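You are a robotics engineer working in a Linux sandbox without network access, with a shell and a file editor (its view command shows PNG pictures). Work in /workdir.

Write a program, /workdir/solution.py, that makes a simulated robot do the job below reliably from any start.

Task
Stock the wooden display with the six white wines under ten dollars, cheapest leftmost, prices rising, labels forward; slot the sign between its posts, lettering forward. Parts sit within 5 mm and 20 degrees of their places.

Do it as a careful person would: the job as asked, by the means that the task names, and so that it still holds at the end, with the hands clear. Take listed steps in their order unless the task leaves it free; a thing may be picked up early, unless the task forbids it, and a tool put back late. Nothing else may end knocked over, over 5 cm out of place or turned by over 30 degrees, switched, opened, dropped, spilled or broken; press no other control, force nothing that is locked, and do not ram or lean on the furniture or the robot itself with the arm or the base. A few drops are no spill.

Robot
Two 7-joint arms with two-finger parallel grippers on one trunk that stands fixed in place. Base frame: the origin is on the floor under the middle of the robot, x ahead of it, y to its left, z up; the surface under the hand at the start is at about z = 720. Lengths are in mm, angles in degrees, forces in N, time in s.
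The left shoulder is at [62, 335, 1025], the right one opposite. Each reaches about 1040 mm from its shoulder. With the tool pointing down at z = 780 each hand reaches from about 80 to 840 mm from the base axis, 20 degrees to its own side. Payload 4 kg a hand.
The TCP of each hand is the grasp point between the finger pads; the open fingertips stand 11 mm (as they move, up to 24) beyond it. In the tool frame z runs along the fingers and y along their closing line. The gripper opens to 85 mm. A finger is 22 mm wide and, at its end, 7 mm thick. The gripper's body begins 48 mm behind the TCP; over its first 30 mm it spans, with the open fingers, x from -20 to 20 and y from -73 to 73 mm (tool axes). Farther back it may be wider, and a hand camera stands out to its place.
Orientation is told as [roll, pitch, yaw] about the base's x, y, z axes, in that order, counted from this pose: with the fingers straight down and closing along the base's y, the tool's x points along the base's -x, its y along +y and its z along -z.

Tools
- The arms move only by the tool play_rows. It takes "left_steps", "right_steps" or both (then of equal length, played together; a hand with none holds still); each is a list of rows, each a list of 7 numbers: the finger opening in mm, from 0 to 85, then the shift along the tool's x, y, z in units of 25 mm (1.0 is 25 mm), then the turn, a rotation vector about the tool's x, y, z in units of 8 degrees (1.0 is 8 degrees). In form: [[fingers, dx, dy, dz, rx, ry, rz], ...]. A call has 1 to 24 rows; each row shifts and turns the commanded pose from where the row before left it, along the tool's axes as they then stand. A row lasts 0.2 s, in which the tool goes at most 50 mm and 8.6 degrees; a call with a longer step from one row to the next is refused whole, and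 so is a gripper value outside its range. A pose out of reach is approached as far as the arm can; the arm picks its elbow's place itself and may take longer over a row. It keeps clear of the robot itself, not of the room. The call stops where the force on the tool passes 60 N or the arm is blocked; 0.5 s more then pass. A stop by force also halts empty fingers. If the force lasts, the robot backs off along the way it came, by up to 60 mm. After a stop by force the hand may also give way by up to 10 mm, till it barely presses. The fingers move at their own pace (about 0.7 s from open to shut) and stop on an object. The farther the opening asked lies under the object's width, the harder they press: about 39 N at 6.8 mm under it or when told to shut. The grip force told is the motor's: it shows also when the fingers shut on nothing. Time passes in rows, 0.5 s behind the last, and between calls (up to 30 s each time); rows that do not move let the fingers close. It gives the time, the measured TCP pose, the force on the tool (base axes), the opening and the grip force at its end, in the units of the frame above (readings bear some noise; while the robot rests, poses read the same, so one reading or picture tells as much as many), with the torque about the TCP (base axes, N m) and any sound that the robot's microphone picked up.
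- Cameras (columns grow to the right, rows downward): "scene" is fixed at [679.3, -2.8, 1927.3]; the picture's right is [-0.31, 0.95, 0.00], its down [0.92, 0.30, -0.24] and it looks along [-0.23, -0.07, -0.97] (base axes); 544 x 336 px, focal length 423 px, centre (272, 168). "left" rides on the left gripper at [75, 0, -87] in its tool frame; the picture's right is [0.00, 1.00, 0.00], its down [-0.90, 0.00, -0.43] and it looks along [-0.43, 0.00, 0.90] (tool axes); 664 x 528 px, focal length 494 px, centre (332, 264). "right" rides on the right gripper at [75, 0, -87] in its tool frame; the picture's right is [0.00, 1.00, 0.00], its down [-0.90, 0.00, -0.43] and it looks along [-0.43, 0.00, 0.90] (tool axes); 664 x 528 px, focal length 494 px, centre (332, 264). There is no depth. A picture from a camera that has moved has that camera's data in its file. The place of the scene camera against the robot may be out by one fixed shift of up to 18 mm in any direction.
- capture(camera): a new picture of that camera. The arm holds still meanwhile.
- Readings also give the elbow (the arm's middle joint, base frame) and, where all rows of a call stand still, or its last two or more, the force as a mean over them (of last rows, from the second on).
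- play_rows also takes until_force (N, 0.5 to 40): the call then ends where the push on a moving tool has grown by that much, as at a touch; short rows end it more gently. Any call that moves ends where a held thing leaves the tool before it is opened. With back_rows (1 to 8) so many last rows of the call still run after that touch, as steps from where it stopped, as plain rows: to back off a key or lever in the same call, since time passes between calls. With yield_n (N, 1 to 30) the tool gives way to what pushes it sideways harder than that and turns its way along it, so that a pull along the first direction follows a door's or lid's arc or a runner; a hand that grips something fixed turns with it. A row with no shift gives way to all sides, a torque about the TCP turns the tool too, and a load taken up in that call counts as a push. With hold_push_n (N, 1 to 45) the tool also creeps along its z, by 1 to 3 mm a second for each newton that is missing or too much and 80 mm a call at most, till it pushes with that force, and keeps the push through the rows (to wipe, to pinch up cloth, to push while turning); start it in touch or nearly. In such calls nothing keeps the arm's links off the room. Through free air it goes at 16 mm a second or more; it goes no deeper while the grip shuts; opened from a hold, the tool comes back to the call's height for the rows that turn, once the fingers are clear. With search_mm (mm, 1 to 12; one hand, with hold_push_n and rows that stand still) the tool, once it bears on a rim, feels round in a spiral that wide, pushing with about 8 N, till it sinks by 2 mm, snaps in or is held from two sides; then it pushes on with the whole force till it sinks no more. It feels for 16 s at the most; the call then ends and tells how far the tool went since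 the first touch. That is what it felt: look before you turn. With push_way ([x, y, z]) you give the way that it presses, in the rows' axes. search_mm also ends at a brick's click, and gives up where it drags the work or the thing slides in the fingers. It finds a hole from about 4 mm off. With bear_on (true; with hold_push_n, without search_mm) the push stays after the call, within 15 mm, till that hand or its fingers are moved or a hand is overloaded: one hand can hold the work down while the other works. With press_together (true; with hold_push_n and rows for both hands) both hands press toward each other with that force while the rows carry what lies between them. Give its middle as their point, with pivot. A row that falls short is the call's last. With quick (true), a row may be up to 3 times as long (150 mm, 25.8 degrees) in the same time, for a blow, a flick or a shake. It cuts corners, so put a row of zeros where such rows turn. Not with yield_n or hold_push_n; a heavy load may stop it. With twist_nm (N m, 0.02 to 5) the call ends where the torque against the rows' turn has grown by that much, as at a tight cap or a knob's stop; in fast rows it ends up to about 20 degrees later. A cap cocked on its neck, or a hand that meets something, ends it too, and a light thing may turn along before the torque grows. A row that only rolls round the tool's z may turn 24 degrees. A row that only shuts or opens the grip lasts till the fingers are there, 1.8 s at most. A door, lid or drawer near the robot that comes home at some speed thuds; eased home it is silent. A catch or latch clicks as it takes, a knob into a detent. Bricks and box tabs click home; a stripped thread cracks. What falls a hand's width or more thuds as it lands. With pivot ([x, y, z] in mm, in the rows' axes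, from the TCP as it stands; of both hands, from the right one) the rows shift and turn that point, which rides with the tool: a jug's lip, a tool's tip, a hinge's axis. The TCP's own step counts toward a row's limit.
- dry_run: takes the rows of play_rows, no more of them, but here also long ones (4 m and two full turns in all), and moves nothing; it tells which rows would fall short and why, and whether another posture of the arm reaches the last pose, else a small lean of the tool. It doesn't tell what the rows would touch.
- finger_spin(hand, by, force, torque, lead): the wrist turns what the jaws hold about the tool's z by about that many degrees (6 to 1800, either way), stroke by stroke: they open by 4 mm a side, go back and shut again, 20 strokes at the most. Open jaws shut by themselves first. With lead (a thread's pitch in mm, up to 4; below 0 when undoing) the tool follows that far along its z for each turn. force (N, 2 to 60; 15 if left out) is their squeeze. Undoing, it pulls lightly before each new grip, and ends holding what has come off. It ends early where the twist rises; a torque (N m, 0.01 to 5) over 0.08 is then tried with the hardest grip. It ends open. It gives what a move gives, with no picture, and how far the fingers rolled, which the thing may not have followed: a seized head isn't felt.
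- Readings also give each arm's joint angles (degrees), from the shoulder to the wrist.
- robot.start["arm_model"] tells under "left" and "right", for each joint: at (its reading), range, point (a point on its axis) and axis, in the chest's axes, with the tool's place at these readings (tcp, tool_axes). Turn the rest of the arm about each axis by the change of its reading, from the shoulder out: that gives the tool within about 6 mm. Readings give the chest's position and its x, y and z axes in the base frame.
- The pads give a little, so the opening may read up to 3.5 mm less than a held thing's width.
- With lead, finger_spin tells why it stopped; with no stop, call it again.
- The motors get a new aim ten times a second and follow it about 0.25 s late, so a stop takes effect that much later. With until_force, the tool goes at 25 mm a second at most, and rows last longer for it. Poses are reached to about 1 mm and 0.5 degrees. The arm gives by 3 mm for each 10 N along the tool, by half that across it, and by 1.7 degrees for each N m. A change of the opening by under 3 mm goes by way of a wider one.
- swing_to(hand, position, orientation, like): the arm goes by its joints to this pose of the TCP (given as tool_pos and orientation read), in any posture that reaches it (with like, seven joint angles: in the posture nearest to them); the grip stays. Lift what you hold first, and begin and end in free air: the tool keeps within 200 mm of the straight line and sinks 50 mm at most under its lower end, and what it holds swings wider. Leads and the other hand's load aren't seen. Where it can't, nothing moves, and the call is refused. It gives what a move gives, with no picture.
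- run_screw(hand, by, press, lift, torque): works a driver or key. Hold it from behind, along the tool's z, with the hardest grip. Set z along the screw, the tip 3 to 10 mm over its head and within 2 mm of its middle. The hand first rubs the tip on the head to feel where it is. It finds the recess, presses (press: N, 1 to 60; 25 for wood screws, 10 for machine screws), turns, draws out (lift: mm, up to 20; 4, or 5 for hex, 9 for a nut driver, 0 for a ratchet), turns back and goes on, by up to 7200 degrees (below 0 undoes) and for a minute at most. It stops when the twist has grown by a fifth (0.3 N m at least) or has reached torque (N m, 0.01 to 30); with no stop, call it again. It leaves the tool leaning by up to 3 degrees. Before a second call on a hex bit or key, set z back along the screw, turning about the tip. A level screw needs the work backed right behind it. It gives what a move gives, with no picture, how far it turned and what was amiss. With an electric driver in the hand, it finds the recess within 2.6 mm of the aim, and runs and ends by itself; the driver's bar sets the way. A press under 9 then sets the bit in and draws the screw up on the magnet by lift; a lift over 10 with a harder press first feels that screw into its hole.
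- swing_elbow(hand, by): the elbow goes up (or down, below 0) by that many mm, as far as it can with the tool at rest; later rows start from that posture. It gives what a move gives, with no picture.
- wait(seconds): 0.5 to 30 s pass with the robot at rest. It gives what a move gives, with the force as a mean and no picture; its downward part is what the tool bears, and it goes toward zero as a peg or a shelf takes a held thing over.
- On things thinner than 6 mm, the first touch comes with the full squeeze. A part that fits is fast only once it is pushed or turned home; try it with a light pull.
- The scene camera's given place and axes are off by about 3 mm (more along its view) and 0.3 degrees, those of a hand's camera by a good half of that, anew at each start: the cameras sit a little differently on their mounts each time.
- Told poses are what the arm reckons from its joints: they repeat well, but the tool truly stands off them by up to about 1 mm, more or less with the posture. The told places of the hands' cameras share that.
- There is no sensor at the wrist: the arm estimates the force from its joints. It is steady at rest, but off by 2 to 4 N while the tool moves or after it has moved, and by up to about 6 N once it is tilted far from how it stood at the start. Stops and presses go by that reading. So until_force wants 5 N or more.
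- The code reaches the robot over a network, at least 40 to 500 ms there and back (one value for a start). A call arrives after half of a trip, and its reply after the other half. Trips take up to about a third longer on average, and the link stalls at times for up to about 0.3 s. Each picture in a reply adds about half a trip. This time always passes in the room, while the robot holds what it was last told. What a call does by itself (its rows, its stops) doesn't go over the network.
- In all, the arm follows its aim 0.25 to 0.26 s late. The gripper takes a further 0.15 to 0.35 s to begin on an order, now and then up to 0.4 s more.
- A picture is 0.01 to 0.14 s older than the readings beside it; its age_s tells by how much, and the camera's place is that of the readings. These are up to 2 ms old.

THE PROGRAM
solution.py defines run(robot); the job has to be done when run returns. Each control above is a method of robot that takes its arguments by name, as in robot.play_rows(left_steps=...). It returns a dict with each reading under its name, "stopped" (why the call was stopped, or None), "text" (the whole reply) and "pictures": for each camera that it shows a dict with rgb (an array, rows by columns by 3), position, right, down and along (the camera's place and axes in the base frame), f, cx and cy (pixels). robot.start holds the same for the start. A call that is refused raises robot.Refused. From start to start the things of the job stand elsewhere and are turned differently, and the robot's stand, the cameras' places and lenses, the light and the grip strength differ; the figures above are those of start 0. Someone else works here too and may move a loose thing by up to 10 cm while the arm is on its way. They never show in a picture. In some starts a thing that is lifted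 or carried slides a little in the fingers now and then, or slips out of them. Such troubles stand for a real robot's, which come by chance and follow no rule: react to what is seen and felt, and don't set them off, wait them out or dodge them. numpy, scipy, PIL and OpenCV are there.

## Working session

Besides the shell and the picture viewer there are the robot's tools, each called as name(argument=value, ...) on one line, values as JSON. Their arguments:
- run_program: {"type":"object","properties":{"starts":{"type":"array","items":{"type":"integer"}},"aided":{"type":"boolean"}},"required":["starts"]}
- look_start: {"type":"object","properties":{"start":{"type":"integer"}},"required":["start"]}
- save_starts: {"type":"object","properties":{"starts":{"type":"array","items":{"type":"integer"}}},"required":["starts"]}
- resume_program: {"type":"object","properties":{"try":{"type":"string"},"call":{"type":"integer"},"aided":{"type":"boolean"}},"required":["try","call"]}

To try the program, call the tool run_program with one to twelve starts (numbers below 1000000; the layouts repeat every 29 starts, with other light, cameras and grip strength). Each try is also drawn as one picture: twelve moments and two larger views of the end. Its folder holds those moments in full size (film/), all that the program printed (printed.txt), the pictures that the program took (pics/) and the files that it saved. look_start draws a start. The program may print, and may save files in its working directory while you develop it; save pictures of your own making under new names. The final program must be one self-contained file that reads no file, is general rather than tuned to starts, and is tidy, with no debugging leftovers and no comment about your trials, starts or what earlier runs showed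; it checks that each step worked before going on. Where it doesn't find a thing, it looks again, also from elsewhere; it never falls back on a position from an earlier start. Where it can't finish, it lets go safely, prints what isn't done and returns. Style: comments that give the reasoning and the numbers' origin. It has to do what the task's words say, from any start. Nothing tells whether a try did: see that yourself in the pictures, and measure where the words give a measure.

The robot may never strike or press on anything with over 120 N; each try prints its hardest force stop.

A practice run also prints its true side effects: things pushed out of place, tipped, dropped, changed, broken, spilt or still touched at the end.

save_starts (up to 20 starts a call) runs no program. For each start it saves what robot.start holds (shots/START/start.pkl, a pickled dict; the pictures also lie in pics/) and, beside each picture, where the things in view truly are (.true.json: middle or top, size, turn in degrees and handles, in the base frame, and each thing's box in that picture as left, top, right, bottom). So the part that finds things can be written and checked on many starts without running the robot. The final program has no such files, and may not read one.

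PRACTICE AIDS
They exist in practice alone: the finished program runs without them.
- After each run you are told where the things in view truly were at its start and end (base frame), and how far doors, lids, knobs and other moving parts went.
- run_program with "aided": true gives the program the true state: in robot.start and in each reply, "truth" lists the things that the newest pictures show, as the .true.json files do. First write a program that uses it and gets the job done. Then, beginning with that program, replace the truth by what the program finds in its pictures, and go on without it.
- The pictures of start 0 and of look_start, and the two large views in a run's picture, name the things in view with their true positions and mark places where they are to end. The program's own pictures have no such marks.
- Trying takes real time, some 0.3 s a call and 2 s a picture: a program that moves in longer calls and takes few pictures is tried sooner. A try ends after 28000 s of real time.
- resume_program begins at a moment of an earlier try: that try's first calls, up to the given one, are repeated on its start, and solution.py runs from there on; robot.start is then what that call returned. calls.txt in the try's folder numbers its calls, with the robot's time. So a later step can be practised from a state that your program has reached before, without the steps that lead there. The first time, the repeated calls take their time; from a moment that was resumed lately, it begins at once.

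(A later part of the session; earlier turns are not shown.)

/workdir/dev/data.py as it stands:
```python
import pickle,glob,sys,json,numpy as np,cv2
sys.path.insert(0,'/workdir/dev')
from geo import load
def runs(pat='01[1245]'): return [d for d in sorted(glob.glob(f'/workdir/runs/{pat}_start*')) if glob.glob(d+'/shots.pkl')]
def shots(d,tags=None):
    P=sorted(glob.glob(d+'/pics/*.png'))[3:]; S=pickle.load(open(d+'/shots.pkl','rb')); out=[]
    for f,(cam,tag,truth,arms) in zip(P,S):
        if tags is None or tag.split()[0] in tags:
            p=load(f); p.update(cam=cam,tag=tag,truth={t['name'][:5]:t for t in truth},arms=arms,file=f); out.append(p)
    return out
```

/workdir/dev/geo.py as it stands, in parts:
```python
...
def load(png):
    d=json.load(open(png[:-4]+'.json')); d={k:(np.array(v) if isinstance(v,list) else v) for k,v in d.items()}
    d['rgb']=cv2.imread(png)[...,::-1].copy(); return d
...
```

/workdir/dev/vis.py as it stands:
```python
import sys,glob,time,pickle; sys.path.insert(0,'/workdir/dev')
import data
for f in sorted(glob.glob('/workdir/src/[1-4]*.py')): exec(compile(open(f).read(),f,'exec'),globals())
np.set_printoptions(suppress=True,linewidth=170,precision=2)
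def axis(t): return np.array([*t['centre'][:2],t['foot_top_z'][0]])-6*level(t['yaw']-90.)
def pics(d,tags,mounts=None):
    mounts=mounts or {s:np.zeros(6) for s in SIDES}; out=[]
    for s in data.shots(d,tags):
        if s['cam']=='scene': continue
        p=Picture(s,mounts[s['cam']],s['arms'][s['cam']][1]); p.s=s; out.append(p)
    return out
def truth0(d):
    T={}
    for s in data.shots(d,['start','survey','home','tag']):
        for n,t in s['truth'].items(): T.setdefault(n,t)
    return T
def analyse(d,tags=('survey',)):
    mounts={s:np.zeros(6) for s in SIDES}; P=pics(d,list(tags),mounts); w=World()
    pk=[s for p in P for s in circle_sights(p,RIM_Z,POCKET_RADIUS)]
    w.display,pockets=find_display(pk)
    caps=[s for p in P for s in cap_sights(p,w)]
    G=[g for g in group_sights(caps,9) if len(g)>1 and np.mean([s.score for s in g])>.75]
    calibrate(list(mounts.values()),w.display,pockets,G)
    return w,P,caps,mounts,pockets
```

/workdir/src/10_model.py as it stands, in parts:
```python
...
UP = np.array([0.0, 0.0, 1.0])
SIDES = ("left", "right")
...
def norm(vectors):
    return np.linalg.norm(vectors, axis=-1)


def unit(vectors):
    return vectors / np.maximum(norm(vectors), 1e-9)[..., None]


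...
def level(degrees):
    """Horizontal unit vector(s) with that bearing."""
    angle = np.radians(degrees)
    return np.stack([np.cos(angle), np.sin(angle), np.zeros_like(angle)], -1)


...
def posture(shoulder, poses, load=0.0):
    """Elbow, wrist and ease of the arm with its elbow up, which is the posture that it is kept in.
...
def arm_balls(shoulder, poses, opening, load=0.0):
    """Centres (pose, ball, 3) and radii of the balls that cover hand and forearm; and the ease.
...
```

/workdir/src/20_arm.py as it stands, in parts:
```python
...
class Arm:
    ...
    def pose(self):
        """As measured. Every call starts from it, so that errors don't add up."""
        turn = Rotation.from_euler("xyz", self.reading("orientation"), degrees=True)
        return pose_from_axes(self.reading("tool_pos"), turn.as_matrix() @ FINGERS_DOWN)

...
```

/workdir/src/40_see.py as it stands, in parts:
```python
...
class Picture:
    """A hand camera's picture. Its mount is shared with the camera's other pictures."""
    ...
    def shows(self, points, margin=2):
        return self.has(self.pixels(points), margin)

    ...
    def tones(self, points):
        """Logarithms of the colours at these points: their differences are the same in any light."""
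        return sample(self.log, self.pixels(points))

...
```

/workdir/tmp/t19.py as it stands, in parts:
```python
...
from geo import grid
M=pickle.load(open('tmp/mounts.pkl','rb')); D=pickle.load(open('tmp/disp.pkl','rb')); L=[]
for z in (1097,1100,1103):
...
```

View /workdir/tmp/a.png

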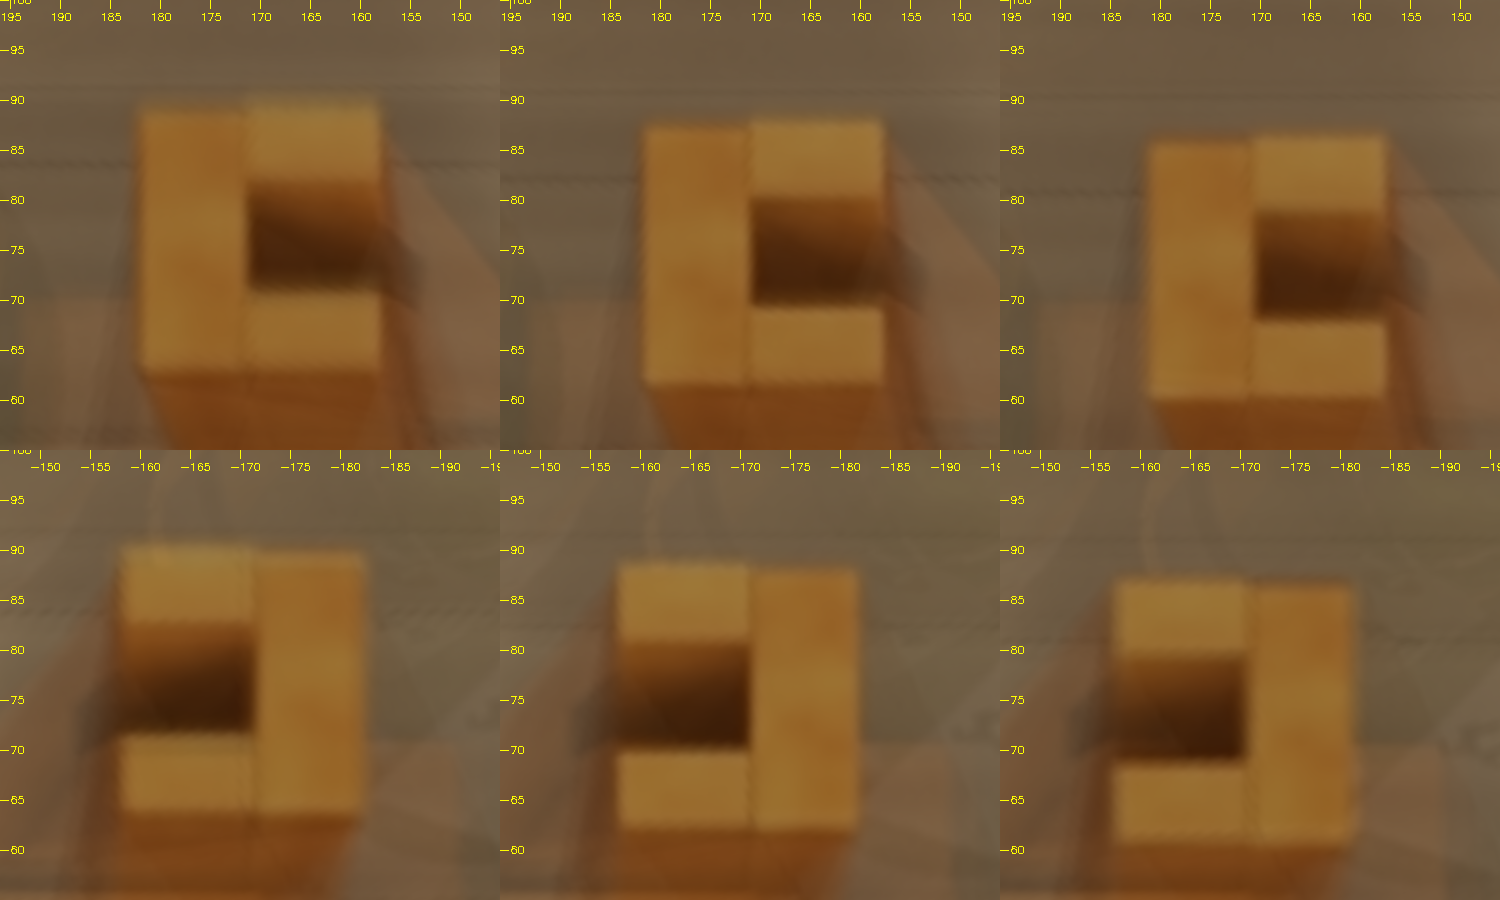

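```bash
cd /workdir; cat >> src/42_bottle.py <<'E'


def held_cap(picture, top, heading, shifts):
    """How far the cap of a held bottle lies under that top, and how far toward the heading.

    Only a part of the disc may show, and then it looks much the same whether it has sunk or come
    nearer. So the shifts toward the heading are the caller's to limit.
    """
    sinks = np.arange(-5.0, 28.0, 0.5)
    offsets = (-sinks[:, None, None, None] * UP + shifts[:, None, None] * level(heading)
               + np.linspace(-1.5, 1.5, 7)[:, None] * level(heading + 90))
    spokes = level(np.arange(0.0, 360.0, 8.0))
    points = top + offsets[..., None, :] + DISC_RADIUS * spokes
    step = picture.tones(points + 0.35 * spokes) - picture.tones(points - 0.35 * spokes)
    step -= 0.5 * step.mean(-1, keepdims=True)
    shown = picture.shows(points, 6)
    score = norm(np.sum(step * shown[..., None], -2)) / (shown.sum(-1) + 8)
    sink, shift, _ = np.unravel_index(np.argmax(score), score.shape)
    held_cap.info = score.max(), score.max((1, 2))[abs(sinks - sinks[sink]) > 5].max() / score.max()
    return sinks[sink], shifts[shift]
E
cat > tmp/t14.py <<'E'
import sys; sys.path.insert(0,'dev')
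from vis import *
M=pickle.load(open('tmp/mounts.pkl','rb')); R=[];t0=time.time()
for d in M:
    for p in pics(d,['grip','carried'],M[d]):
        n=p.s['tag'].split()[1]; t=p.s['truth'].get(n); pose=p.s['arms'][p.s['cam']][0]; p.opening=40
        if t is None or t['tilt']>5: continue
        true=pose[2]+33-t['foot_top_z'][1]
        if abs(true)>30: continue
        if p.s['tag'][0]=='g':
            g=held_cap(p,pose[:3]+33*UP,pose[3],np.arange(-2,2.1,.25)); gt=true; gi=held_cap.info; ga=(axis(t)-pose[:3])@level(pose[3]); continue
        b=held_cap(p,pose[:3]+33*UP,pose[3],g[1]+np.arange(-2,2.1,.25)); e=b[0]-g[0]-(true-gt)
        R.append((round(pose[4]/15)*15,e,g[0]-gt,g[1]-ga,*held_cap.info))
        if abs(e)>2 or true>4: print(d[-11:],n,'tilt %.0f true %.1f'%(pose[4],true-gt),'mid ahead %.1f'%((axis(t)-pose[:3])@level(pose[3])-ga),np.subtract(b,g),np.array(g),np.array([*gi,*held_cap.info]))
R=np.array(R); print((time.time()-t0)/len(R)/2)
for t in np.unique(R[:,0]): X=R[R[:,0]==t]; print(t,len(X)); print(np.percentile(X[:,1:],[0,10,50,90,100],axis=0).T)
E
python3 tmp/t14.py
cat > tmp/t20.py <<'E'
import sys; sys.path.insert(0,'dev')
from vis import *
SH={'left':np.array([62,335,1025.]),'right':np.array([62,-335,1025.])}
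def patch(p,foot):
    span=np.linspace(-32,32,17); pts=foot+275*UP+span[:,None]*level(0.)+span[:,None,None]*level(90.)
    t=p.tones(pts); t-=cv2.GaussianBlur(t,None,4); return unit(t.ravel())
same=[];diff=[];hid=[]
for d in data.runs('01[245]'):
    ref={}; T=truth0(d); cur=dict(T)
    for s in data.shots(d):
        if s['tag'].startswith('post'): n=s['tag'][5:]; cur[n]=s['truth'].get(n,cur[n]); ref.pop(n,None)
        if s['cam']!='scene': continue
        p=Picture(s,np.zeros(6),1000); C=[];Rr=[]
        for sd in SIDES:
            c,r,_=arm_balls(SH[sd],s['arms'][sd][0],85.); el=posture(SH[sd],s['arms'][sd][0])[0]; C+=[*c,(el+SH[sd])/2]; Rr+=[*r,110]
        C=np.array(C);Rr=np.array(Rr)
        for n,t in cur.items():
            if n=='chalk': continue
            f=axis(t); u=unit(p.eye-f-275*UP); h=(norm(np.cross(C-f-275*UP,u))-Rr).min()<40 or not p.shows(f+275*UP,15); hid.append(h)
            if h: continue
            q=patch(p,f)
            if n in ref:
                same.append(q@ref[n]); diff.append(patch(p,f+np.random.uniform(20,100)*level(np.random.uniform(0,360)))@ref[n])
                if same[-1]<.7: print(d[-11:],s['tag'],n,'%.2f'%same[-1])
            ref[n]=q
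print(np.mean(hid),len(same),np.percentile(same,[0,1,5,50]),np.percentile(diff,[50,95,99,100]))
E
python3 tmp/t20.py
```

```text
012_start16 pinot tilt -0 true 0.3 mid ahead 0.2 [ 4. -1.] [-3.   1.5] [0.29 0.18 0.2  0.87]
/014_start5 viogn tilt 0 true -0.3 mid ahead 2.4 [2. 2.] [-3.  1.] [0.15 0.7  0.19 0.35]
/014_start5 riesl tilt 45 true 4.8 mid ahead -2.6 [6. 0.] [ 0.  -1.5] [0.78 0.6  0.79 0.58]
/014_start5 riesl tilt 30 true 4.6 mid ahead 0.1 [ 6.5  -1.25] [-1.  -0.5] [0.88 0.5  0.77 0.41]
015_start14 pinot tilt -0 true 7.0 mid ahead -1.9 [7.   0.25] [-0.5  -1.25] [0.22 0.3  0.47 0.13]
015_start14 sauvi tilt 0 true 5.1 mid ahead -0.3 [ 4.   -0.25] [0.   1.25] [0.18 0.8  0.28 0.25]
015_start35 riesl tilt 15 true -1.2 mid ahead -0.6 [ 1.  -0.5] [-2.5   0.25] [0.57 0.29 0.66 0.17]
015_start39 cheni tilt -0 true -0.3 mid ahead -0.2 [ 3.5  -0.75] [-2.5  1. ] [0.29 0.39 0.21 0.59]
015_start39 cheni tilt 45 true -6.2 mid ahead 1.3 [-2.5   1.25] [-2.5  1. ] [0.47 0.55 0.38 0.58]
015_start42 viogn tilt -0 true -0.3 mid ahead -2.2 [-3. -1.] [-0.5  2. ] [0.19 0.35 0.11 0.35]
/015_start7 viogn tilt 0 true -1.5 mid ahead 1.0 [1.5 2. ] [ 1.   -0.75] [0.1  0.46 0.11 0.43]
/015_start7 cheni tilt -0 true 5.7 mid ahead -0.8 [6.   0.75] [-1.5   1.75] [0.3  0.28 0.35 0.16]
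0.07957919239997864
0.0 31
[[-2.7  -1.7   0.3   2.3   3.8 ]
 [-2.8  -2.4  -0.9   1.2   1.5 ]
 [-1.79 -0.59  0.63  1.81  2.67]
 [ 0.11  0.17  0.25  0.34  0.47]
 [ 0.09  0.14  0.35  0.58  0.87]]
15.0 12
[[-1.6  -0.66  0.3   1.    2.2 ]
 [-2.8  -2.56 -1.4  -1.11 -1.1 ]
 [-0.99 -0.88  0.38  0.88  1.52]
 [ 0.33  0.36  0.53  0.66  0.67]
 [ 0.14  0.14  0.31  0.59  0.65]]
30.0 8
[[-1.   -0.86 -0.55  0.64  1.9 ]
 [-2.9  -2.13 -1.25 -0.54 -0.4 ]
 [-0.88 -0.76 -0.39  0.4   1.13]
 [ 0.26  0.35  0.75  0.8   0.81]
 [ 0.38  0.4   0.45  0.55  0.55]]
45.0 9
[[-0.5  -0.18  0.2   1.86  3.7 ]
 [-2.4  -1.36 -0.8  -0.06  0.1 ]
 [-1.66 -1.15 -0.59  0.07  0.35]
 [ 0.38  0.56  0.64  0.79  0.79]
 [ 0.43  0.45  0.51  0.58  0.58]]
/014_start5 lost riesl -0.26
015_start14 lost viogn 0.17
015_start48 pre chard semil 0.66
0.2986842105263158 393 [-0.26  0.77  0.9   1.  ] [-0.02  0.2   0.29  0.45]
```

```bash
cd /workdir; grep -n -E "^ *(9[0-9]|1[0-9][0-9])\b" runs/015_start14/calls.txt | awk '{print substr($0,1,110)}' | sed -n 1,3p; grep -n -E "13[3-9]\.[0-9]|14[0-1]\.[0-9]" runs/015_start14/calls.txt | cut -c1-170 | head -20; cat dev/t_block.py
```

```text
90:90 144.8 s play_rows
91:91 146.2 s play_rows
92:92 146.3 s capture
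79:79 133.8 s swing_elbow
80:80 133.9 s capture
81:81 134.0 s capture
82:82 135.5 s play_rows
83:83 137.1 s play_rows
84:84 137.1 s capture
85:85 139.0 s play_rows
86:86 140.9 s play_rows
87:87 141.0 s capture

def run(robot):
    w=World()
    robot.start.setdefault('arm_model',None)
    r=robot.wait(seconds=0.5); print(r['text'])
    class R: pass
    def meas(r):
        turn = Rotation.from_euler("xyz", r["left_orientation"], degrees=True)
        return np.array(r['left_tool_pos']),turn.as_matrix()@FINGERS_DOWN
    p,ax=meas(r)
    d=ax.T@UP*4/25
    print(robot.dry_run(left_steps=[[0,*(d*2.5),0,0,0]]*5)['text'])
    for i in range(10):
        r=robot.play_rows(left_steps=[[0,*d,0,0,0]])
        print(r['left_tool_pos'],r['left_ft_force'],r['left_torque'],r['left_joint angles'],r['left_elbow'],r['stopped'])
    print(r['text'])
    robot.capture(camera='scene'); robot.capture(camera='left')
```

```bash
cd /workdir && ls -la . src dev tmp | head -120 && cat src/10_model.py
```

```text
.:
total 64
drwxr-xr-x  9 agent agent  4096 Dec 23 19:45 .
drwxr-xr-x 22 root  root   4096 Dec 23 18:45 ..
-rw-r--r--  1 agent agent    96 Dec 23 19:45 build_aided.sh
drwxr-xr-x  3 agent agent  4096 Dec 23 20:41 dev
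drwxr-xr-x  2 agent agent  4096 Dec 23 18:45 pics
drwxr-xr-x 34 agent agent  4096 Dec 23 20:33 runs
drwxr-xr-x 22 agent agent  4096 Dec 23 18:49 shots
-rw-r--r--  1 agent agent 21949 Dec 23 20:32 solution.py
drwxr-xr-x  2 agent agent  4096 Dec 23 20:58 src
drwxr-xr-x  3 agent agent  4096 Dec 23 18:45 start0
drwxr-xr-x  2 agent agent  4096 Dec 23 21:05 tmp

dev:
total 72
drwxr-xr-x 3 agent agent 4096 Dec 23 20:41 .
drwxr-xr-x 9 agent agent 4096 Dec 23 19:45 ..
drwxr-xr-x 2 agent agent 4096 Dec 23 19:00 __pycache__
-rw-r--r-- 1 agent agent 5879 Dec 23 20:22 aided_job.py
-rw-r--r-- 1 agent agent  194 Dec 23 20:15 both.sh
-rw-r--r-- 1 agent agent  572 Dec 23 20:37 data.py
-rw-r--r-- 1 agent agent 3099 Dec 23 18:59 explib.py
-rw-r--r-- 1 agent agent 1315 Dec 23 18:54 geo.py
-rw-r--r-- 1 agent agent 1775 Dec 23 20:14 iksim.py
-rw-r--r-- 1 agent agent  735 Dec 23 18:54 mont.py
-rw-r--r-- 1 agent agent 2311 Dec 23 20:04 simplan.py
-rw-r--r-- 1 agent agent 4167 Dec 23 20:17 simrobot.py
-rw-r--r-- 1 agent agent  700 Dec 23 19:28 t_block.py
-rw-r--r-- 1 agent agent 1139 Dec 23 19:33 t_elbow.py
-rw-r--r-- 1 agent agent  658 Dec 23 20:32 t_x.py
-rw-r--r-- 1 agent agent 1196 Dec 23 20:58 vis.py

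src:
total 72
drwxr-xr-x 2 agent agent  4096 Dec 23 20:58 .
drwxr-xr-x 9 agent agent  4096 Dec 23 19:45 ..
-rw-r--r-- 1 agent agent 13458 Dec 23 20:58 10_model.py
-rw-r--r-- 1 agent agent  7845 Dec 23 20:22 20_arm.py
-rw-r--r-- 1 agent agent 10134 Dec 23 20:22 30_plan.py
-rw-r--r-- 1 agent agent  3459 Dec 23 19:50 35_views.py
-rw-r--r-- 1 agent agent  5513 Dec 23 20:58 40_see.py
-rw-r--r-- 1 agent agent  7412 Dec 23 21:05 42_bottle.py
-rw-r--r-- 1 agent agent  8110 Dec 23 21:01 44_survey.py

tmp:
total 27480
drwxr-xr-x 2 agent agent    4096 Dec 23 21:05 .
drwxr-xr-x 9 agent agent    4096 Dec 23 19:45 ..
-rw-r--r-- 1 agent agent  416323 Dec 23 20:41 R.pkl
-rw-r--r-- 1 agent agent  672824 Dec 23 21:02 a.png
-rw-r--r-- 1 agent agent   32779 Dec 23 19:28 aided_solution.py
-rw-r--r-- 1 agent agent 5376662 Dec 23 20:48 avg.pkl
-rw-r--r-- 1 agent agent 3280437 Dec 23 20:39 b.png
-rw-r--r-- 1 agent agent     711 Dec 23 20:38 caps.py
-rw-r--r-- 1 agent agent     401 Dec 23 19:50 dbg.py
-rw-r--r-- 1 agent agent     956 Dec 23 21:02 disp.pkl
-rw-r--r-- 1 agent agent    3038 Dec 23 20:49 font.py
-rw-r--r-- 1 agent agent 2861327 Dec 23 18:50 h0.png
-rw-r--r-- 1 agent agent 3172339 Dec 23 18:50 h1.png
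-rw-r--r-- 1 agent agent 2909056 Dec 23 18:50 h2.png
-rw-r--r-- 1 agent agent  873571 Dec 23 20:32 m.png
-rw-r--r-- 1 agent agent 3157190 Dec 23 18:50 m1.png
-rw-r--r-- 1 agent agent 3154315 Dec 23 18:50 m2.png
-rw-r--r-- 1 agent agent    2051 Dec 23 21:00 mounts.pkl
-rw-r--r-- 1 agent agent  203640 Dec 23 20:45 obs.pkl
-rw-r--r-- 1 agent agent 1868291 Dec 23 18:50 s0.png
-rw-r--r-- 1 agent agent     782 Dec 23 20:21 sp1.txt
-rw-r--r-- 1 agent agent     860 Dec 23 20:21 sp2.txt
-rw-r--r-- 1 agent agent     791 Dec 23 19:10 t.py
-rw-r--r-- 1 agent agent     923 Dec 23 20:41 t1.py
-rw-r--r-- 1 agent agent     728 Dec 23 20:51 t10.py
-rw-r--r-- 1 agent agent    1024 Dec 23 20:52 t11.py
-rw-r--r-- 1 agent agent    1237 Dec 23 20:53 t12.py
-rw-r--r-- 1 agent agent    1099 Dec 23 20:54 t13.py
-rw-r--r-- 1 agent agent    1117 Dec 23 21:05 t14.py
-rw-r--r-- 1 agent agent    1195 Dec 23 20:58 t15.py
-rw-r--r-- 1 agent agent     861 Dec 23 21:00 t16.py
-rw-r--r-- 1 agent agent     355 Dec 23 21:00 t17.py
-rw-r--r-- 1 agent agent     248 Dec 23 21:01 t18.py
-rw-r--r-- 1 agent agent     750 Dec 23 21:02 t19.py
-rw-r--r-- 1 agent agent      77 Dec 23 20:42 t2.py
-rw-r--r-- 1 agent agent    1429 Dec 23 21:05 t20.py
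-rw-r--r-- 1 agent agent    1858 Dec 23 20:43 t3.py
-rw-r--r-- 1 agent agent     833 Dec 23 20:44 t4.py
-rw-r--r-- 1 agent agent    1372 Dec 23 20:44 t5.py
-rw-r--r-- 1 agent agent    1321 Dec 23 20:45 t6.py
-rw-r--r-- 1 agent agent    1625 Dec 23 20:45 t7.py
-rw-r--r-- 1 agent agent     618 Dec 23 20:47 t8.py
-rw-r--r-- 1 agent agent    1972 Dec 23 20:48 t9.py
-rw-r--r-- 1 agent agent    1322 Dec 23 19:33 torq.py
-rw-r--r-- 1 agent agent     722 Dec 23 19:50 views.py
import itertools
from dataclasses import dataclass, field

import cv2
import numpy as np
from scipy import ndimage, optimize, sparse
from scipy.sparse.csgraph import dijkstra
from scipy.spatial import Delaunay
from scipy.spatial.transform import Rotation

# ---------------------------------------------------------------------------------------------
# The things of the job. Sizes (mm) are measured on the things themselves; places never are.
# ---------------------------------------------------------------------------------------------

TABLE_Z = 720.0
BOTTLE_HEIGHT, BODY_RADIUS, SHOULDER_HEIGHT = 296.0, 37.5, 215.0
BOTTLE_WEIGHT = 12.7                    # N
TAG_REACH = 53.0                        # the tag's lower corners, from the bottle's axis
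POCKET_COUNT, POCKET_PITCH, POCKET_RADIUS = 6, 90.0, 40.0
RIM_Z, POCKET_FLOOR_Z = 760.0, 738.0
DISPLAY_BOX = (-60.0, 100.0, 288.0)     # front, back and half length, from the pockets' middle
POST_BACK, POST_SIDE, POST_TOP_Z, SLOT_FLOOR_Z = 78.0, 171.0, 1100.0, 1043.0
WALL_SIDE = 612.0                       # the table ends at a wall, this far left of the display
SIGN_LENGTH, SIGN_HEIGHT, SIGN_THICKNESS, SIGN_STAND_Z = 340.0, 95.0, 6.0, 726.0

UP = np.array([0.0, 0.0, 1.0])
SIDES = ("left", "right")


class Trouble(Exception):
    """A step could not be done; the message says which."""


def norm(vectors):
    return np.linalg.norm(vectors, axis=-1)


def unit(vectors):
    return vectors / np.maximum(norm(vectors), 1e-9)[..., None]


def wrap(degrees):
    return (degrees + 180.0) % 360.0 - 180.0


def level(degrees):
    """Horizontal unit vector(s) with that bearing."""
    angle = np.radians(degrees)
    return np.stack([np.cos(angle), np.sin(angle), np.zeros_like(angle)], -1)


def bearing(vectors):
    return np.degrees(np.arctan2(vectors[..., 1], vectors[..., 0]))


@dataclass(eq=False)
class Bottle:
    foot: np.ndarray                    # middle of its underside
    facing: float = None                # bearing of its label, and of the tag that hangs over it
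    white: bool = None
    price: int = None                   # cents

    @property
    def top(self):
        return self.foot + BOTTLE_HEIGHT * UP

    @property
    def in_pocket(self):
        return self.foot[2] == POCKET_FLOOR_Z

    def cylinders(self):
        """Body, neck and tag as (x, y, radius, top); a tag not yet found may hang on any side."""
        x, y, z = self.foot
        neck = [(x, y, 17, z + BOTTLE_HEIGHT)]
        if self.facing is None:
            return neck + [(x, y, TAG_REACH, z + SHOULDER_HEIGHT)]
        tag = [(*half[:2], 11, z + SHOULDER_HEIGHT) for half in tag_middles(self.foot, self.facing)]
        return neck + [(x, y, BODY_RADIUS, z + SHOULDER_HEIGHT)] + tag

    def __str__(self):
        price = "" if self.price is None else " for $%.2f" % (self.price / 100)
        return "the bottle%s at (%.0f, %.0f)" % (price, *self.foot[:2])


@dataclass
class Frame:
    """Place of the display or the sign: the first axis runs to its back, the second to its left."""
    origin: np.ndarray
    yaw: float

    def at(self, back, left, height=0.0):
        back, left, height = (np.asarray(a, float)[..., None] for a in (back, left, height))
        return self.origin + back * level(self.yaw) + left * level(self.yaw + 90) + height * UP

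    @property
    def axes(self):
        return np.array([level(self.yaw), level(self.yaw + 90), UP]).T

    def local(self, points):
        offsets = points - self.origin
        return offsets @ level(self.yaw), offsets @ level(self.yaw + 90)


def pocket_left(index):
    """How far left of the display's middle a pocket lies; 0 is the leftmost, seen from the front."""
    return ((POCKET_COUNT - 1) / 2 - index) * POCKET_PITCH


# ---------------------------------------------------------------------------------------------
# Arm and hand. A pose is (x, y, z, heading, tilt, bank): the fingers lean from straight down
# toward the heading by the tilt, with the camera on their upper side, and the bank rolls all that
# about the heading. With no bank the fingers close along a level line, as an upright neck wants.
# ---------------------------------------------------------------------------------------------

UPPER_ARM, FOREARM, HAND = 420.8, 314.3, 309.5      # link lengths, from the robot's arm model
ARM_WEIGHTS = np.array([19.6, 19.6, 9.8])           # N: such an arm, lumped at elbow, wrist, hand
SHOULDER_TORQUE = 34.9                  # N m; with these weights the shoulder stalls at 35.4
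CAMERA_IN_TOOL = np.array([75.0, 0.0, -87.0])
CAMERA_SQUINT = 25.6                    # degrees between the camera's view and the fingers
FINGERS_DOWN = np.diag([-1.0, 1.0, -1.0])           # tool axes at the orientation [0, 0, 0]
OPEN, NECK_OPENING, NECK_WIDTH = 85.0, 62.0, 30.0   # 62 leaves 16 mm on each side of a neck


def make_pose(position, heading, tilt, bank=0.0):
    position = np.asarray(position, float)
    return np.stack(np.broadcast_arrays(*np.moveaxis(position, -1, 0), heading, tilt, bank), -1)


def tool_axes(poses):
    """The tool's x, y and z as the columns of a matrix, for each pose."""
    tilt, bank = np.radians(poses[..., 4:5]), np.radians(poses[..., 5:6])
    ahead, left = level(poses[..., 3]), level(poses[..., 3] + 90)
    up = UP * np.cos(bank) - left * np.sin(bank)
    x = ahead * np.cos(tilt) + up * np.sin(tilt)
    z = ahead * np.sin(tilt) - up * np.cos(tilt)
    return np.stack([x, np.cross(z, x), z], -1)


def pose_from_axes(position, axes):
    closing = axes[:, 1]
    ahead = level(bearing(closing) + 90)
    up = np.cross(closing, ahead)
    tilt = np.degrees(np.arctan2(axes[:, 2] @ ahead, -axes[:, 2] @ up))
    return make_pose(position, bearing(ahead), tilt, -np.degrees(np.arcsin(closing[2])))


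def shifted(poses, by):
    return poses + np.concatenate([by, np.zeros_like(by)], -1)


def backed_off(poses, distance):
    return shifted(poses, -distance * tool_axes(poses)[..., 2])


def camera_pose(eye, heading, slant):
    """Pose with the camera at eye, looking toward the heading, slant degrees off straight down."""
    pose = make_pose(eye, heading, slant + CAMERA_SQUINT)
    return shifted(pose, -tool_axes(pose) @ CAMERA_IN_TOOL)


def densify(waypoints, step, turn):
    """Poses along the waypoints, at most step mm and turn degrees apart, with both ends."""
    waypoints = np.asarray(waypoints, float)
    moves = np.diff(waypoints, axis=0)
    lengths = np.maximum(norm(moves[:, :3]) / step, norm(moves[:, 3:]) / turn)
    along = np.concatenate([[0.0], np.cumsum(lengths + 1e-6)])
    wanted = np.linspace(0.0, along[-1], int(np.ceil(along[-1])) + 1)
    return np.stack([np.interp(wanted, along, column) for column in waypoints.T], -1)


def turn_between(start, end, axis):
    return np.degrees(np.arctan2(np.sum(np.cross(start, end) * axis, -1), np.sum(start * end, -1)))


def posture(shoulder, poses, load=0.0):
    """Elbow, wrist and ease of the arm with its elbow up, which is the posture that it is kept in.

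    The ease is the room, in degrees, to the nearest limit. The limits lie 4 to 15 degrees inside
    the joints' ranges, and keep off the straight arm, the straight wrist and the spot over the
    shoulder, where joints would have to spin. Spare torque counts 4 degrees for each N m.
    """
    axes = tool_axes(poses)
    wrist = poses[..., :3] - HAND * axes[..., 2]
    span = wrist - shoulder
    distance, outward = norm(span), norm(span[..., :2])
    cosine = (UPPER_ARM ** 2 + distance ** 2 - FOREARM ** 2) / (2 * UPPER_ARM * distance)
    rise = (np.arctan2(span[..., 2], outward) + np.arccos(np.clip(cosine, -1, 1)))[..., None]
    upper = level(bearing(span)) * np.cos(rise) + UP * np.sin(rise)
    elbow = shoulder + UPPER_ARM * upper
    fore = unit(wrist - elbow)
    hinge = unit(np.cross(fore, axes[..., 2]))
    elbow_bend = np.degrees(np.arccos(np.clip(np.sum(upper * fore, -1), -1, 1)))
    wrist_bend = turn_between(fore, axes[..., 2], hinge)
    forearm_roll = turn_between(level(bearing(span) + 90), hinge, fore)
    hand_roll = turn_between(hinge, -axes[..., 1], axes[..., 2])
    weights = zip((elbow, wrist, poses[..., :3]), ARM_WEIGHTS + [0, 0, load])
    torque = sum(weight * np.sum((place - shoulder) * level(bearing(span)), -1) / 1000
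                 for place, weight in weights)
    ease = np.min([elbow_bend - 14, 138 - elbow_bend, wrist_bend - 10, 113 - wrist_bend,
                   125 - abs(forearm_roll), 160 - abs(hand_roll), 100 - abs(bearing(span)),
                   (outward - 110) / 3, 4 * (SHOULDER_TORQUE - torque)], 0)
    return elbow, wrist, ease


def hand_balls(opening):
    """Balls (x, y, z, radius in the tool frame) that cover fingers, body, camera and wrist."""
    half = opening / 2
    pairs = [(0, half + 5, 14, 13), (0, half + 8, -6, 14), (0, half + 18, -28, 18),
             (0, 36 + half / 2, -48, 19), (0, 36 + half / 2, -70, 19), (0, 16, -68, 22),
             (58, 24, -146, 24)]
    middle = [(0, 0, -115, 42), (0, 0, -160, 44), (0, 0, -205, 44), (0, 0, -255, 50),
              (0, 0, -HAND, 56), (81, 0, -97, 24), (-42, 0, -89, 19), (-42, 0, -110, 19)]
    return np.array(pairs + [(x, -y, z, r) for x, y, z, r in pairs] + middle, float)


def arm_balls(shoulder, poses, opening, load=0.0):
    """Centres (pose, ball, 3) and radii of the balls that cover hand and forearm; and the ease.

    The balls grow toward the elbow, which strays by up to 70 mm between two corrections.
    """
    elbow, wrist, ease = posture(shoulder, poses, load)
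    balls = hand_balls(opening)
    hand = poses[..., None, :3] + balls[:, :3] @ np.swapaxes(tool_axes(poses), -1, -2)
    shares = np.array([0.25, 0.5, 0.75, 1.0])[:, None]
    fore = wrist[..., None, :] + shares * (elbow - wrist)[..., None, :]
    return np.concatenate([hand, fore], -2), np.r_[balls[:, 3], 55, 70, 90, 125], ease


def tag_middles(feet, facing):
    """The two halves of a tag, seen from above: 44 mm out from the axis, 11 mm to each side."""
    return np.stack([feet + 44 * level(facing) + side * level(facing + 90) for side in (-11, 11)], -2)


class Obstacles:
    """What hand and load must miss: upright cylinders (x, y, radius, top), the wall, balls."""

    def __init__(self, cylinders, wall, balls=None):
        self.cylinders = np.reshape(cylinders, (-1, 4))
        self.wall, self.balls = wall, balls

    def room(self, centres, radii):
        """The least clearance of each set of balls."""
        x, y, radius, top = self.cylinders[self.cylinders[:, 3] > (centres[..., 2] - radii).min(initial=1e4) - 25].T
        aside = np.hypot(centres[..., 0:1] - x, centres[..., 1:2] - y) - radius
        above = centres[..., 2:3] - top
        gap = np.where(above > 0, np.hypot(np.maximum(aside, 0), above), aside)
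        gap = np.minimum(gap.min(-1, initial=1e3), self.wall - centres[..., 1])
        gap = np.minimum(gap, centres[..., 2] - TABLE_Z)
        if self.balls is not None:
            apart = norm(centres[..., None, :] - self.balls[0]) - self.balls[1]
            gap = np.minimum(gap, apart.min(-1))
        return (gap - radii).min(-1)

    def room_beside(self, points, radius):
        """Clearance, seen from above, of discs at these points from all that is taller."""
        x, y, own_radius, top = self.cylinders.T
        aside = np.hypot(points[..., 0:1] - x, points[..., 1:2] - y) - own_radius
        aside = np.where(top + 10 > points[..., 2:3], aside, 1e3)
        return np.minimum(aside.min(-1, initial=1e3), self.wall - points[..., 1]) - radius


class World:
    """What is known of the table."""

    def __init__(self):
        self.bottles, self.display, self.sign = [], None, None
        self.table = None               # hull of the places where things were seen to stand

    @property
    def wall(self):
        """Its y. Until the display is found, as near as leaves room for the robot's trunk."""
        return 520.0 if self.display is None else self.display.origin[1] + WALL_SIDE

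    def pocket(self, index):
        return self.display.at(0, pocket_left(index), POCKET_FLOOR_Z)

    def off_display(self, points):
        """Distance from the display's outline, seen from above; 0 over it."""
        back, left = self.display.local(points)
        front_edge, back_edge, half = DISPLAY_BOX
        return np.hypot(back - np.clip(back, front_edge, back_edge), np.maximum(abs(left) - half, 0))

    def note_table(self):
        """The table is convex, so it lies under the hull of all that stands on it."""
        front_edge, back_edge, half = DISPLAY_BOX
        corners = self.display.at([front_edge, back_edge] * 2, [half, half, -half, -half])
        self.table = Delaunay(np.array([b.foot for b in self.bottles] + list(corners))[:, :2])

    def obstacles(self, without=None, more=(), balls=None):
        cylinders = [*more] + [part for bottle in self.bottles if bottle is not without
                               for part in bottle.cylinders()]
        if self.sign is not None and self.sign is not without:
            top = self.sign.origin[2] + SIGN_HEIGHT
            ends = SIGN_LENGTH / 2 - 5
            cylinders += [(*p[:2], 9, top) for p in self.sign.at(0, np.linspace(-ends, ends, 16))]
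        if self.display is not None:
            cylinders += [(*p[:2], 18, POST_TOP_Z)
                          for p in self.display.at(POST_BACK, [POST_SIDE, -POST_SIDE])]
        return Obstacles(cylinders, self.wall, balls)
```

```bash
cd /workdir && cat src/20_arm.py
```

```text
# ---------------------------------------------------------------------------------------------
# Moving an arm
# ---------------------------------------------------------------------------------------------

ROWS_PER_CALL = 24
FREE_PACE, CARRY_PACE, FINE_PACE = (45.0, 8.0), (20.0, 6.0), (5.0, 1.5)     # mm, degrees a row
TOUCH = 7.0                             # N; the force reading wanders by up to 4 N in motion
MAST = (-60, 0, 55, 3000)               # x, y, radius and top of the pole on the robot's trunk
ELBOW_UP = [0, -10, 0, 90, 0, 70, 0]    # joint angles with all four roll joints mid-range
ELBOW_RADIUS = 60.0


class Arm:
    """One arm: turns poses into rows, keeps its elbow up and finds free ways."""

    def __init__(self, robot, side, world):
        self.robot, self.side, self.world = robot, side, world
        self.outward = 1 if side == "left" else -1
        self.shoulder = (np.array(robot.start["chest position"])
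                         + robot.start["arm_model"][side]["point"][1])
        self.other = None
        self.opening = OPEN
        self.reply = robot.start

    def reading(self, name):
        return np.array(self.reply["%s_%s" % (self.side, name)], float)

    @property
    def pose(self):
        """As measured. Every call starts from it, so that errors don't add up."""
        turn = Rotation.from_euler("xyz", self.reading("orientation"), degrees=True)
        return pose_from_axes(self.reading("tool_pos"), turn.as_matrix() @ FINGERS_DOWN)

    def home(self):
        """Well over the bottles and posts, clear of the wall and of the other arm's work."""
        middle = 0.0 if self.world.display is None else self.world.display.origin[1]
        return make_pose([450.0, 0.8 * middle + self.outward * 400.0, 1250.0], 0.0, 25.0)

    def obstacles(self, without=None, other_at=None):
        """All that stands in this arm's way: the things, the robot's fixed parts, the other arm.

        The robot keeps its own distance from itself, so its parts count 25 mm thicker.
        """
        other_at = self.other.pose if other_at is None else other_at
        centres, radii, _ = arm_balls(self.other.shoulder, other_at, OPEN)
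        fixed = [MAST, (*self.shoulder[:2], 72, 1200), (*self.other.shoulder[:2], 90, 1500)]
        return self.world.obstacles(without, fixed, (centres, radii + 25))

    def margins(self, poses, obstacles, opening, load=0.0):
        """Clearance (mm) and ease (degrees) at each pose."""
        centres, radii, ease = arm_balls(self.shoulder, poses, opening, load)
        room = np.full(ease.shape, -9.0)
        room[ease > -9] = obstacles.room(centres[ease > -9], radii)
        return room, ease

    def play(self, poses, **options):
        """One call of rows from the measured pose through these poses."""
        poses = np.vstack([self.pose, poses])
        axes = tool_axes(poses)
        shifts = np.einsum("nij,ni->nj", axes[:-1], np.diff(poses[:, :3], axis=0)) / 25
        turns = Rotation.from_matrix(np.swapaxes(axes[:-1], 1, 2) @ axes[1:]).as_rotvec(degrees=True)
        rows = np.column_stack([np.full(len(shifts), self.opening), shifts, turns / 8])
        self.reply = self.robot.play_rows(**{self.side + "_steps": rows.tolist()}, **options)
        if not self.reply["stopped"] and norm(self.pose[:3] - poses[-1, :3]) > 8:
            return "the hand fell short of its aim"
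        return self.reply["stopped"]

    def follow(self, waypoints, pace, **options):
        """Goes along the waypoints. Returns why it stopped early, or None.

        The arm lets its elbow wander sideways, by up to half of the wrist's travel. So a call goes
        no farther than leaves the elbow off the wall, and a strayed elbow is raised again.
        """
        waypoints = np.array(waypoints, float)
        while len(waypoints):
            waypoints[:, 3] += 360 * round((self.pose[3] - waypoints[0, 3]) / 360)
            poses = densify(np.vstack([self.pose, waypoints]), *pace)
            travel = np.cumsum(norm(np.diff(posture(self.shoulder, poses)[1], axis=0)))
            elbow_room = self.world.wall - ELBOW_RADIUS - self.reading("elbow")[1]
            count = np.clip(np.searchsorted(travel, min(1.3 * elbow_room, 250)), 1, ROWS_PER_CALL)
            stopped = self.play(poses[1:count + 1], **options)
            if stopped:
                return stopped
            waypoints = poses[count + 1:]
            strayed = norm(self.reading("elbow") - posture(self.shoulder, self.pose)[0])
            if strayed > 70 and pace is not FINE_PACE:
                self.reply = self.robot.swing_elbow(hand=self.side, by=150)
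        return None

    def set_fingers(self, opening):
        self.opening = opening
        self.play([self.pose, self.pose])

    def swing_home(self):
        """From high up, by the joints, into the posture that posture() describes."""
        pose = self.home()
        orientation = Rotation.from_matrix(tool_axes(pose) @ FINGERS_DOWN).as_euler("xyz", True)
        self.reply = self.robot.swing_to(hand=self.side, position=pose[:3].tolist(),
                                         orientation=orientation.tolist(), like=ELBOW_UP)

    def way_to(self, goal, opening):
        """Waypoints to the goal, or None: straight, else by one or two points in the air."""
        obstacles, start = self.obstacles(), self.pose
        ends = np.array([start, goal])
        end_room, end_ease = self.margins(ends, obstacles, opening)

        def is_free(way):
            poses = densify(way, 12.0, 4.0)
            if posture(self.shoulder, poses)[2].min() < min(end_ease.min(), 0) - 1:
                return False
            # Near an end the hand may be as close to things as it is there; farther on, 25 mm off.
            from_ends = norm(poses[:, None, :3] - ends[:, :3])
            needed = np.minimum((np.maximum(end_room, -5) - 3 + 0.1 * from_ends).min(1), 25)
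            return (self.margins(poses, obstacles, opening)[0] >= needed).all()

        ways, chance = [], np.random.default_rng(0)
        for turn in (wrap(goal[3] - start[3]) + np.array([0, 360, -360])):
            if abs(turn) > 330:
                continue
            end = np.r_[goal[:3], start[3] + turn, goal[4:]]
            ways.append([start, end])
            for count in range(150):
                rise = [0, 0, chance.uniform(0, 250), 0, 0, 0]
                scatter = np.array([1, 1, 0.5, 0.3, 0.2, 0]) * count * chance.normal(size=(2, 6))
                ways.append([start, start + rise + scatter[0] / 2, end + rise + scatter[1] / 2, end])
                ways.append([start, (start + end) / 2 + rise + scatter[0], end])
        ways.sort(key=lambda way: norm(np.diff(way, axis=0) * [1, 1, 1, 3, 3, 3]).sum())
        return next((way for way in ways if is_free(way)), None)

    def travel(self, goal, opening):
        way = self.way_to(goal, max(opening, self.opening))
        if way is None:
            return False
        self.opening = opening
        stopped = self.follow(way, FREE_PACE)
        if stopped:
            print("The %s arm was stopped at %s: %s" % (self.side, self.pose.round(), stopped))
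        return not stopped

    @property
    def wound(self):
        """While the upper arm stands upright, joints 1 and 3 wind up against each other."""
        return abs(self.reading("joint angles")[2]) > 60

    def park(self):
        if norm(self.pose[:3] - self.home()[:3]) > 10 and not self.travel(self.home(), self.opening):
            raise Trouble("the %s arm finds no free way back" % self.side)
        if self.wound:
            self.swing_home()

    def go(self, goal, opening=OPEN):
        """Takes the empty hand to the goal. False if no free way is found or the arm is stopped."""
        if self.wound:
            self.park()
        return self.travel(goal, opening)
```

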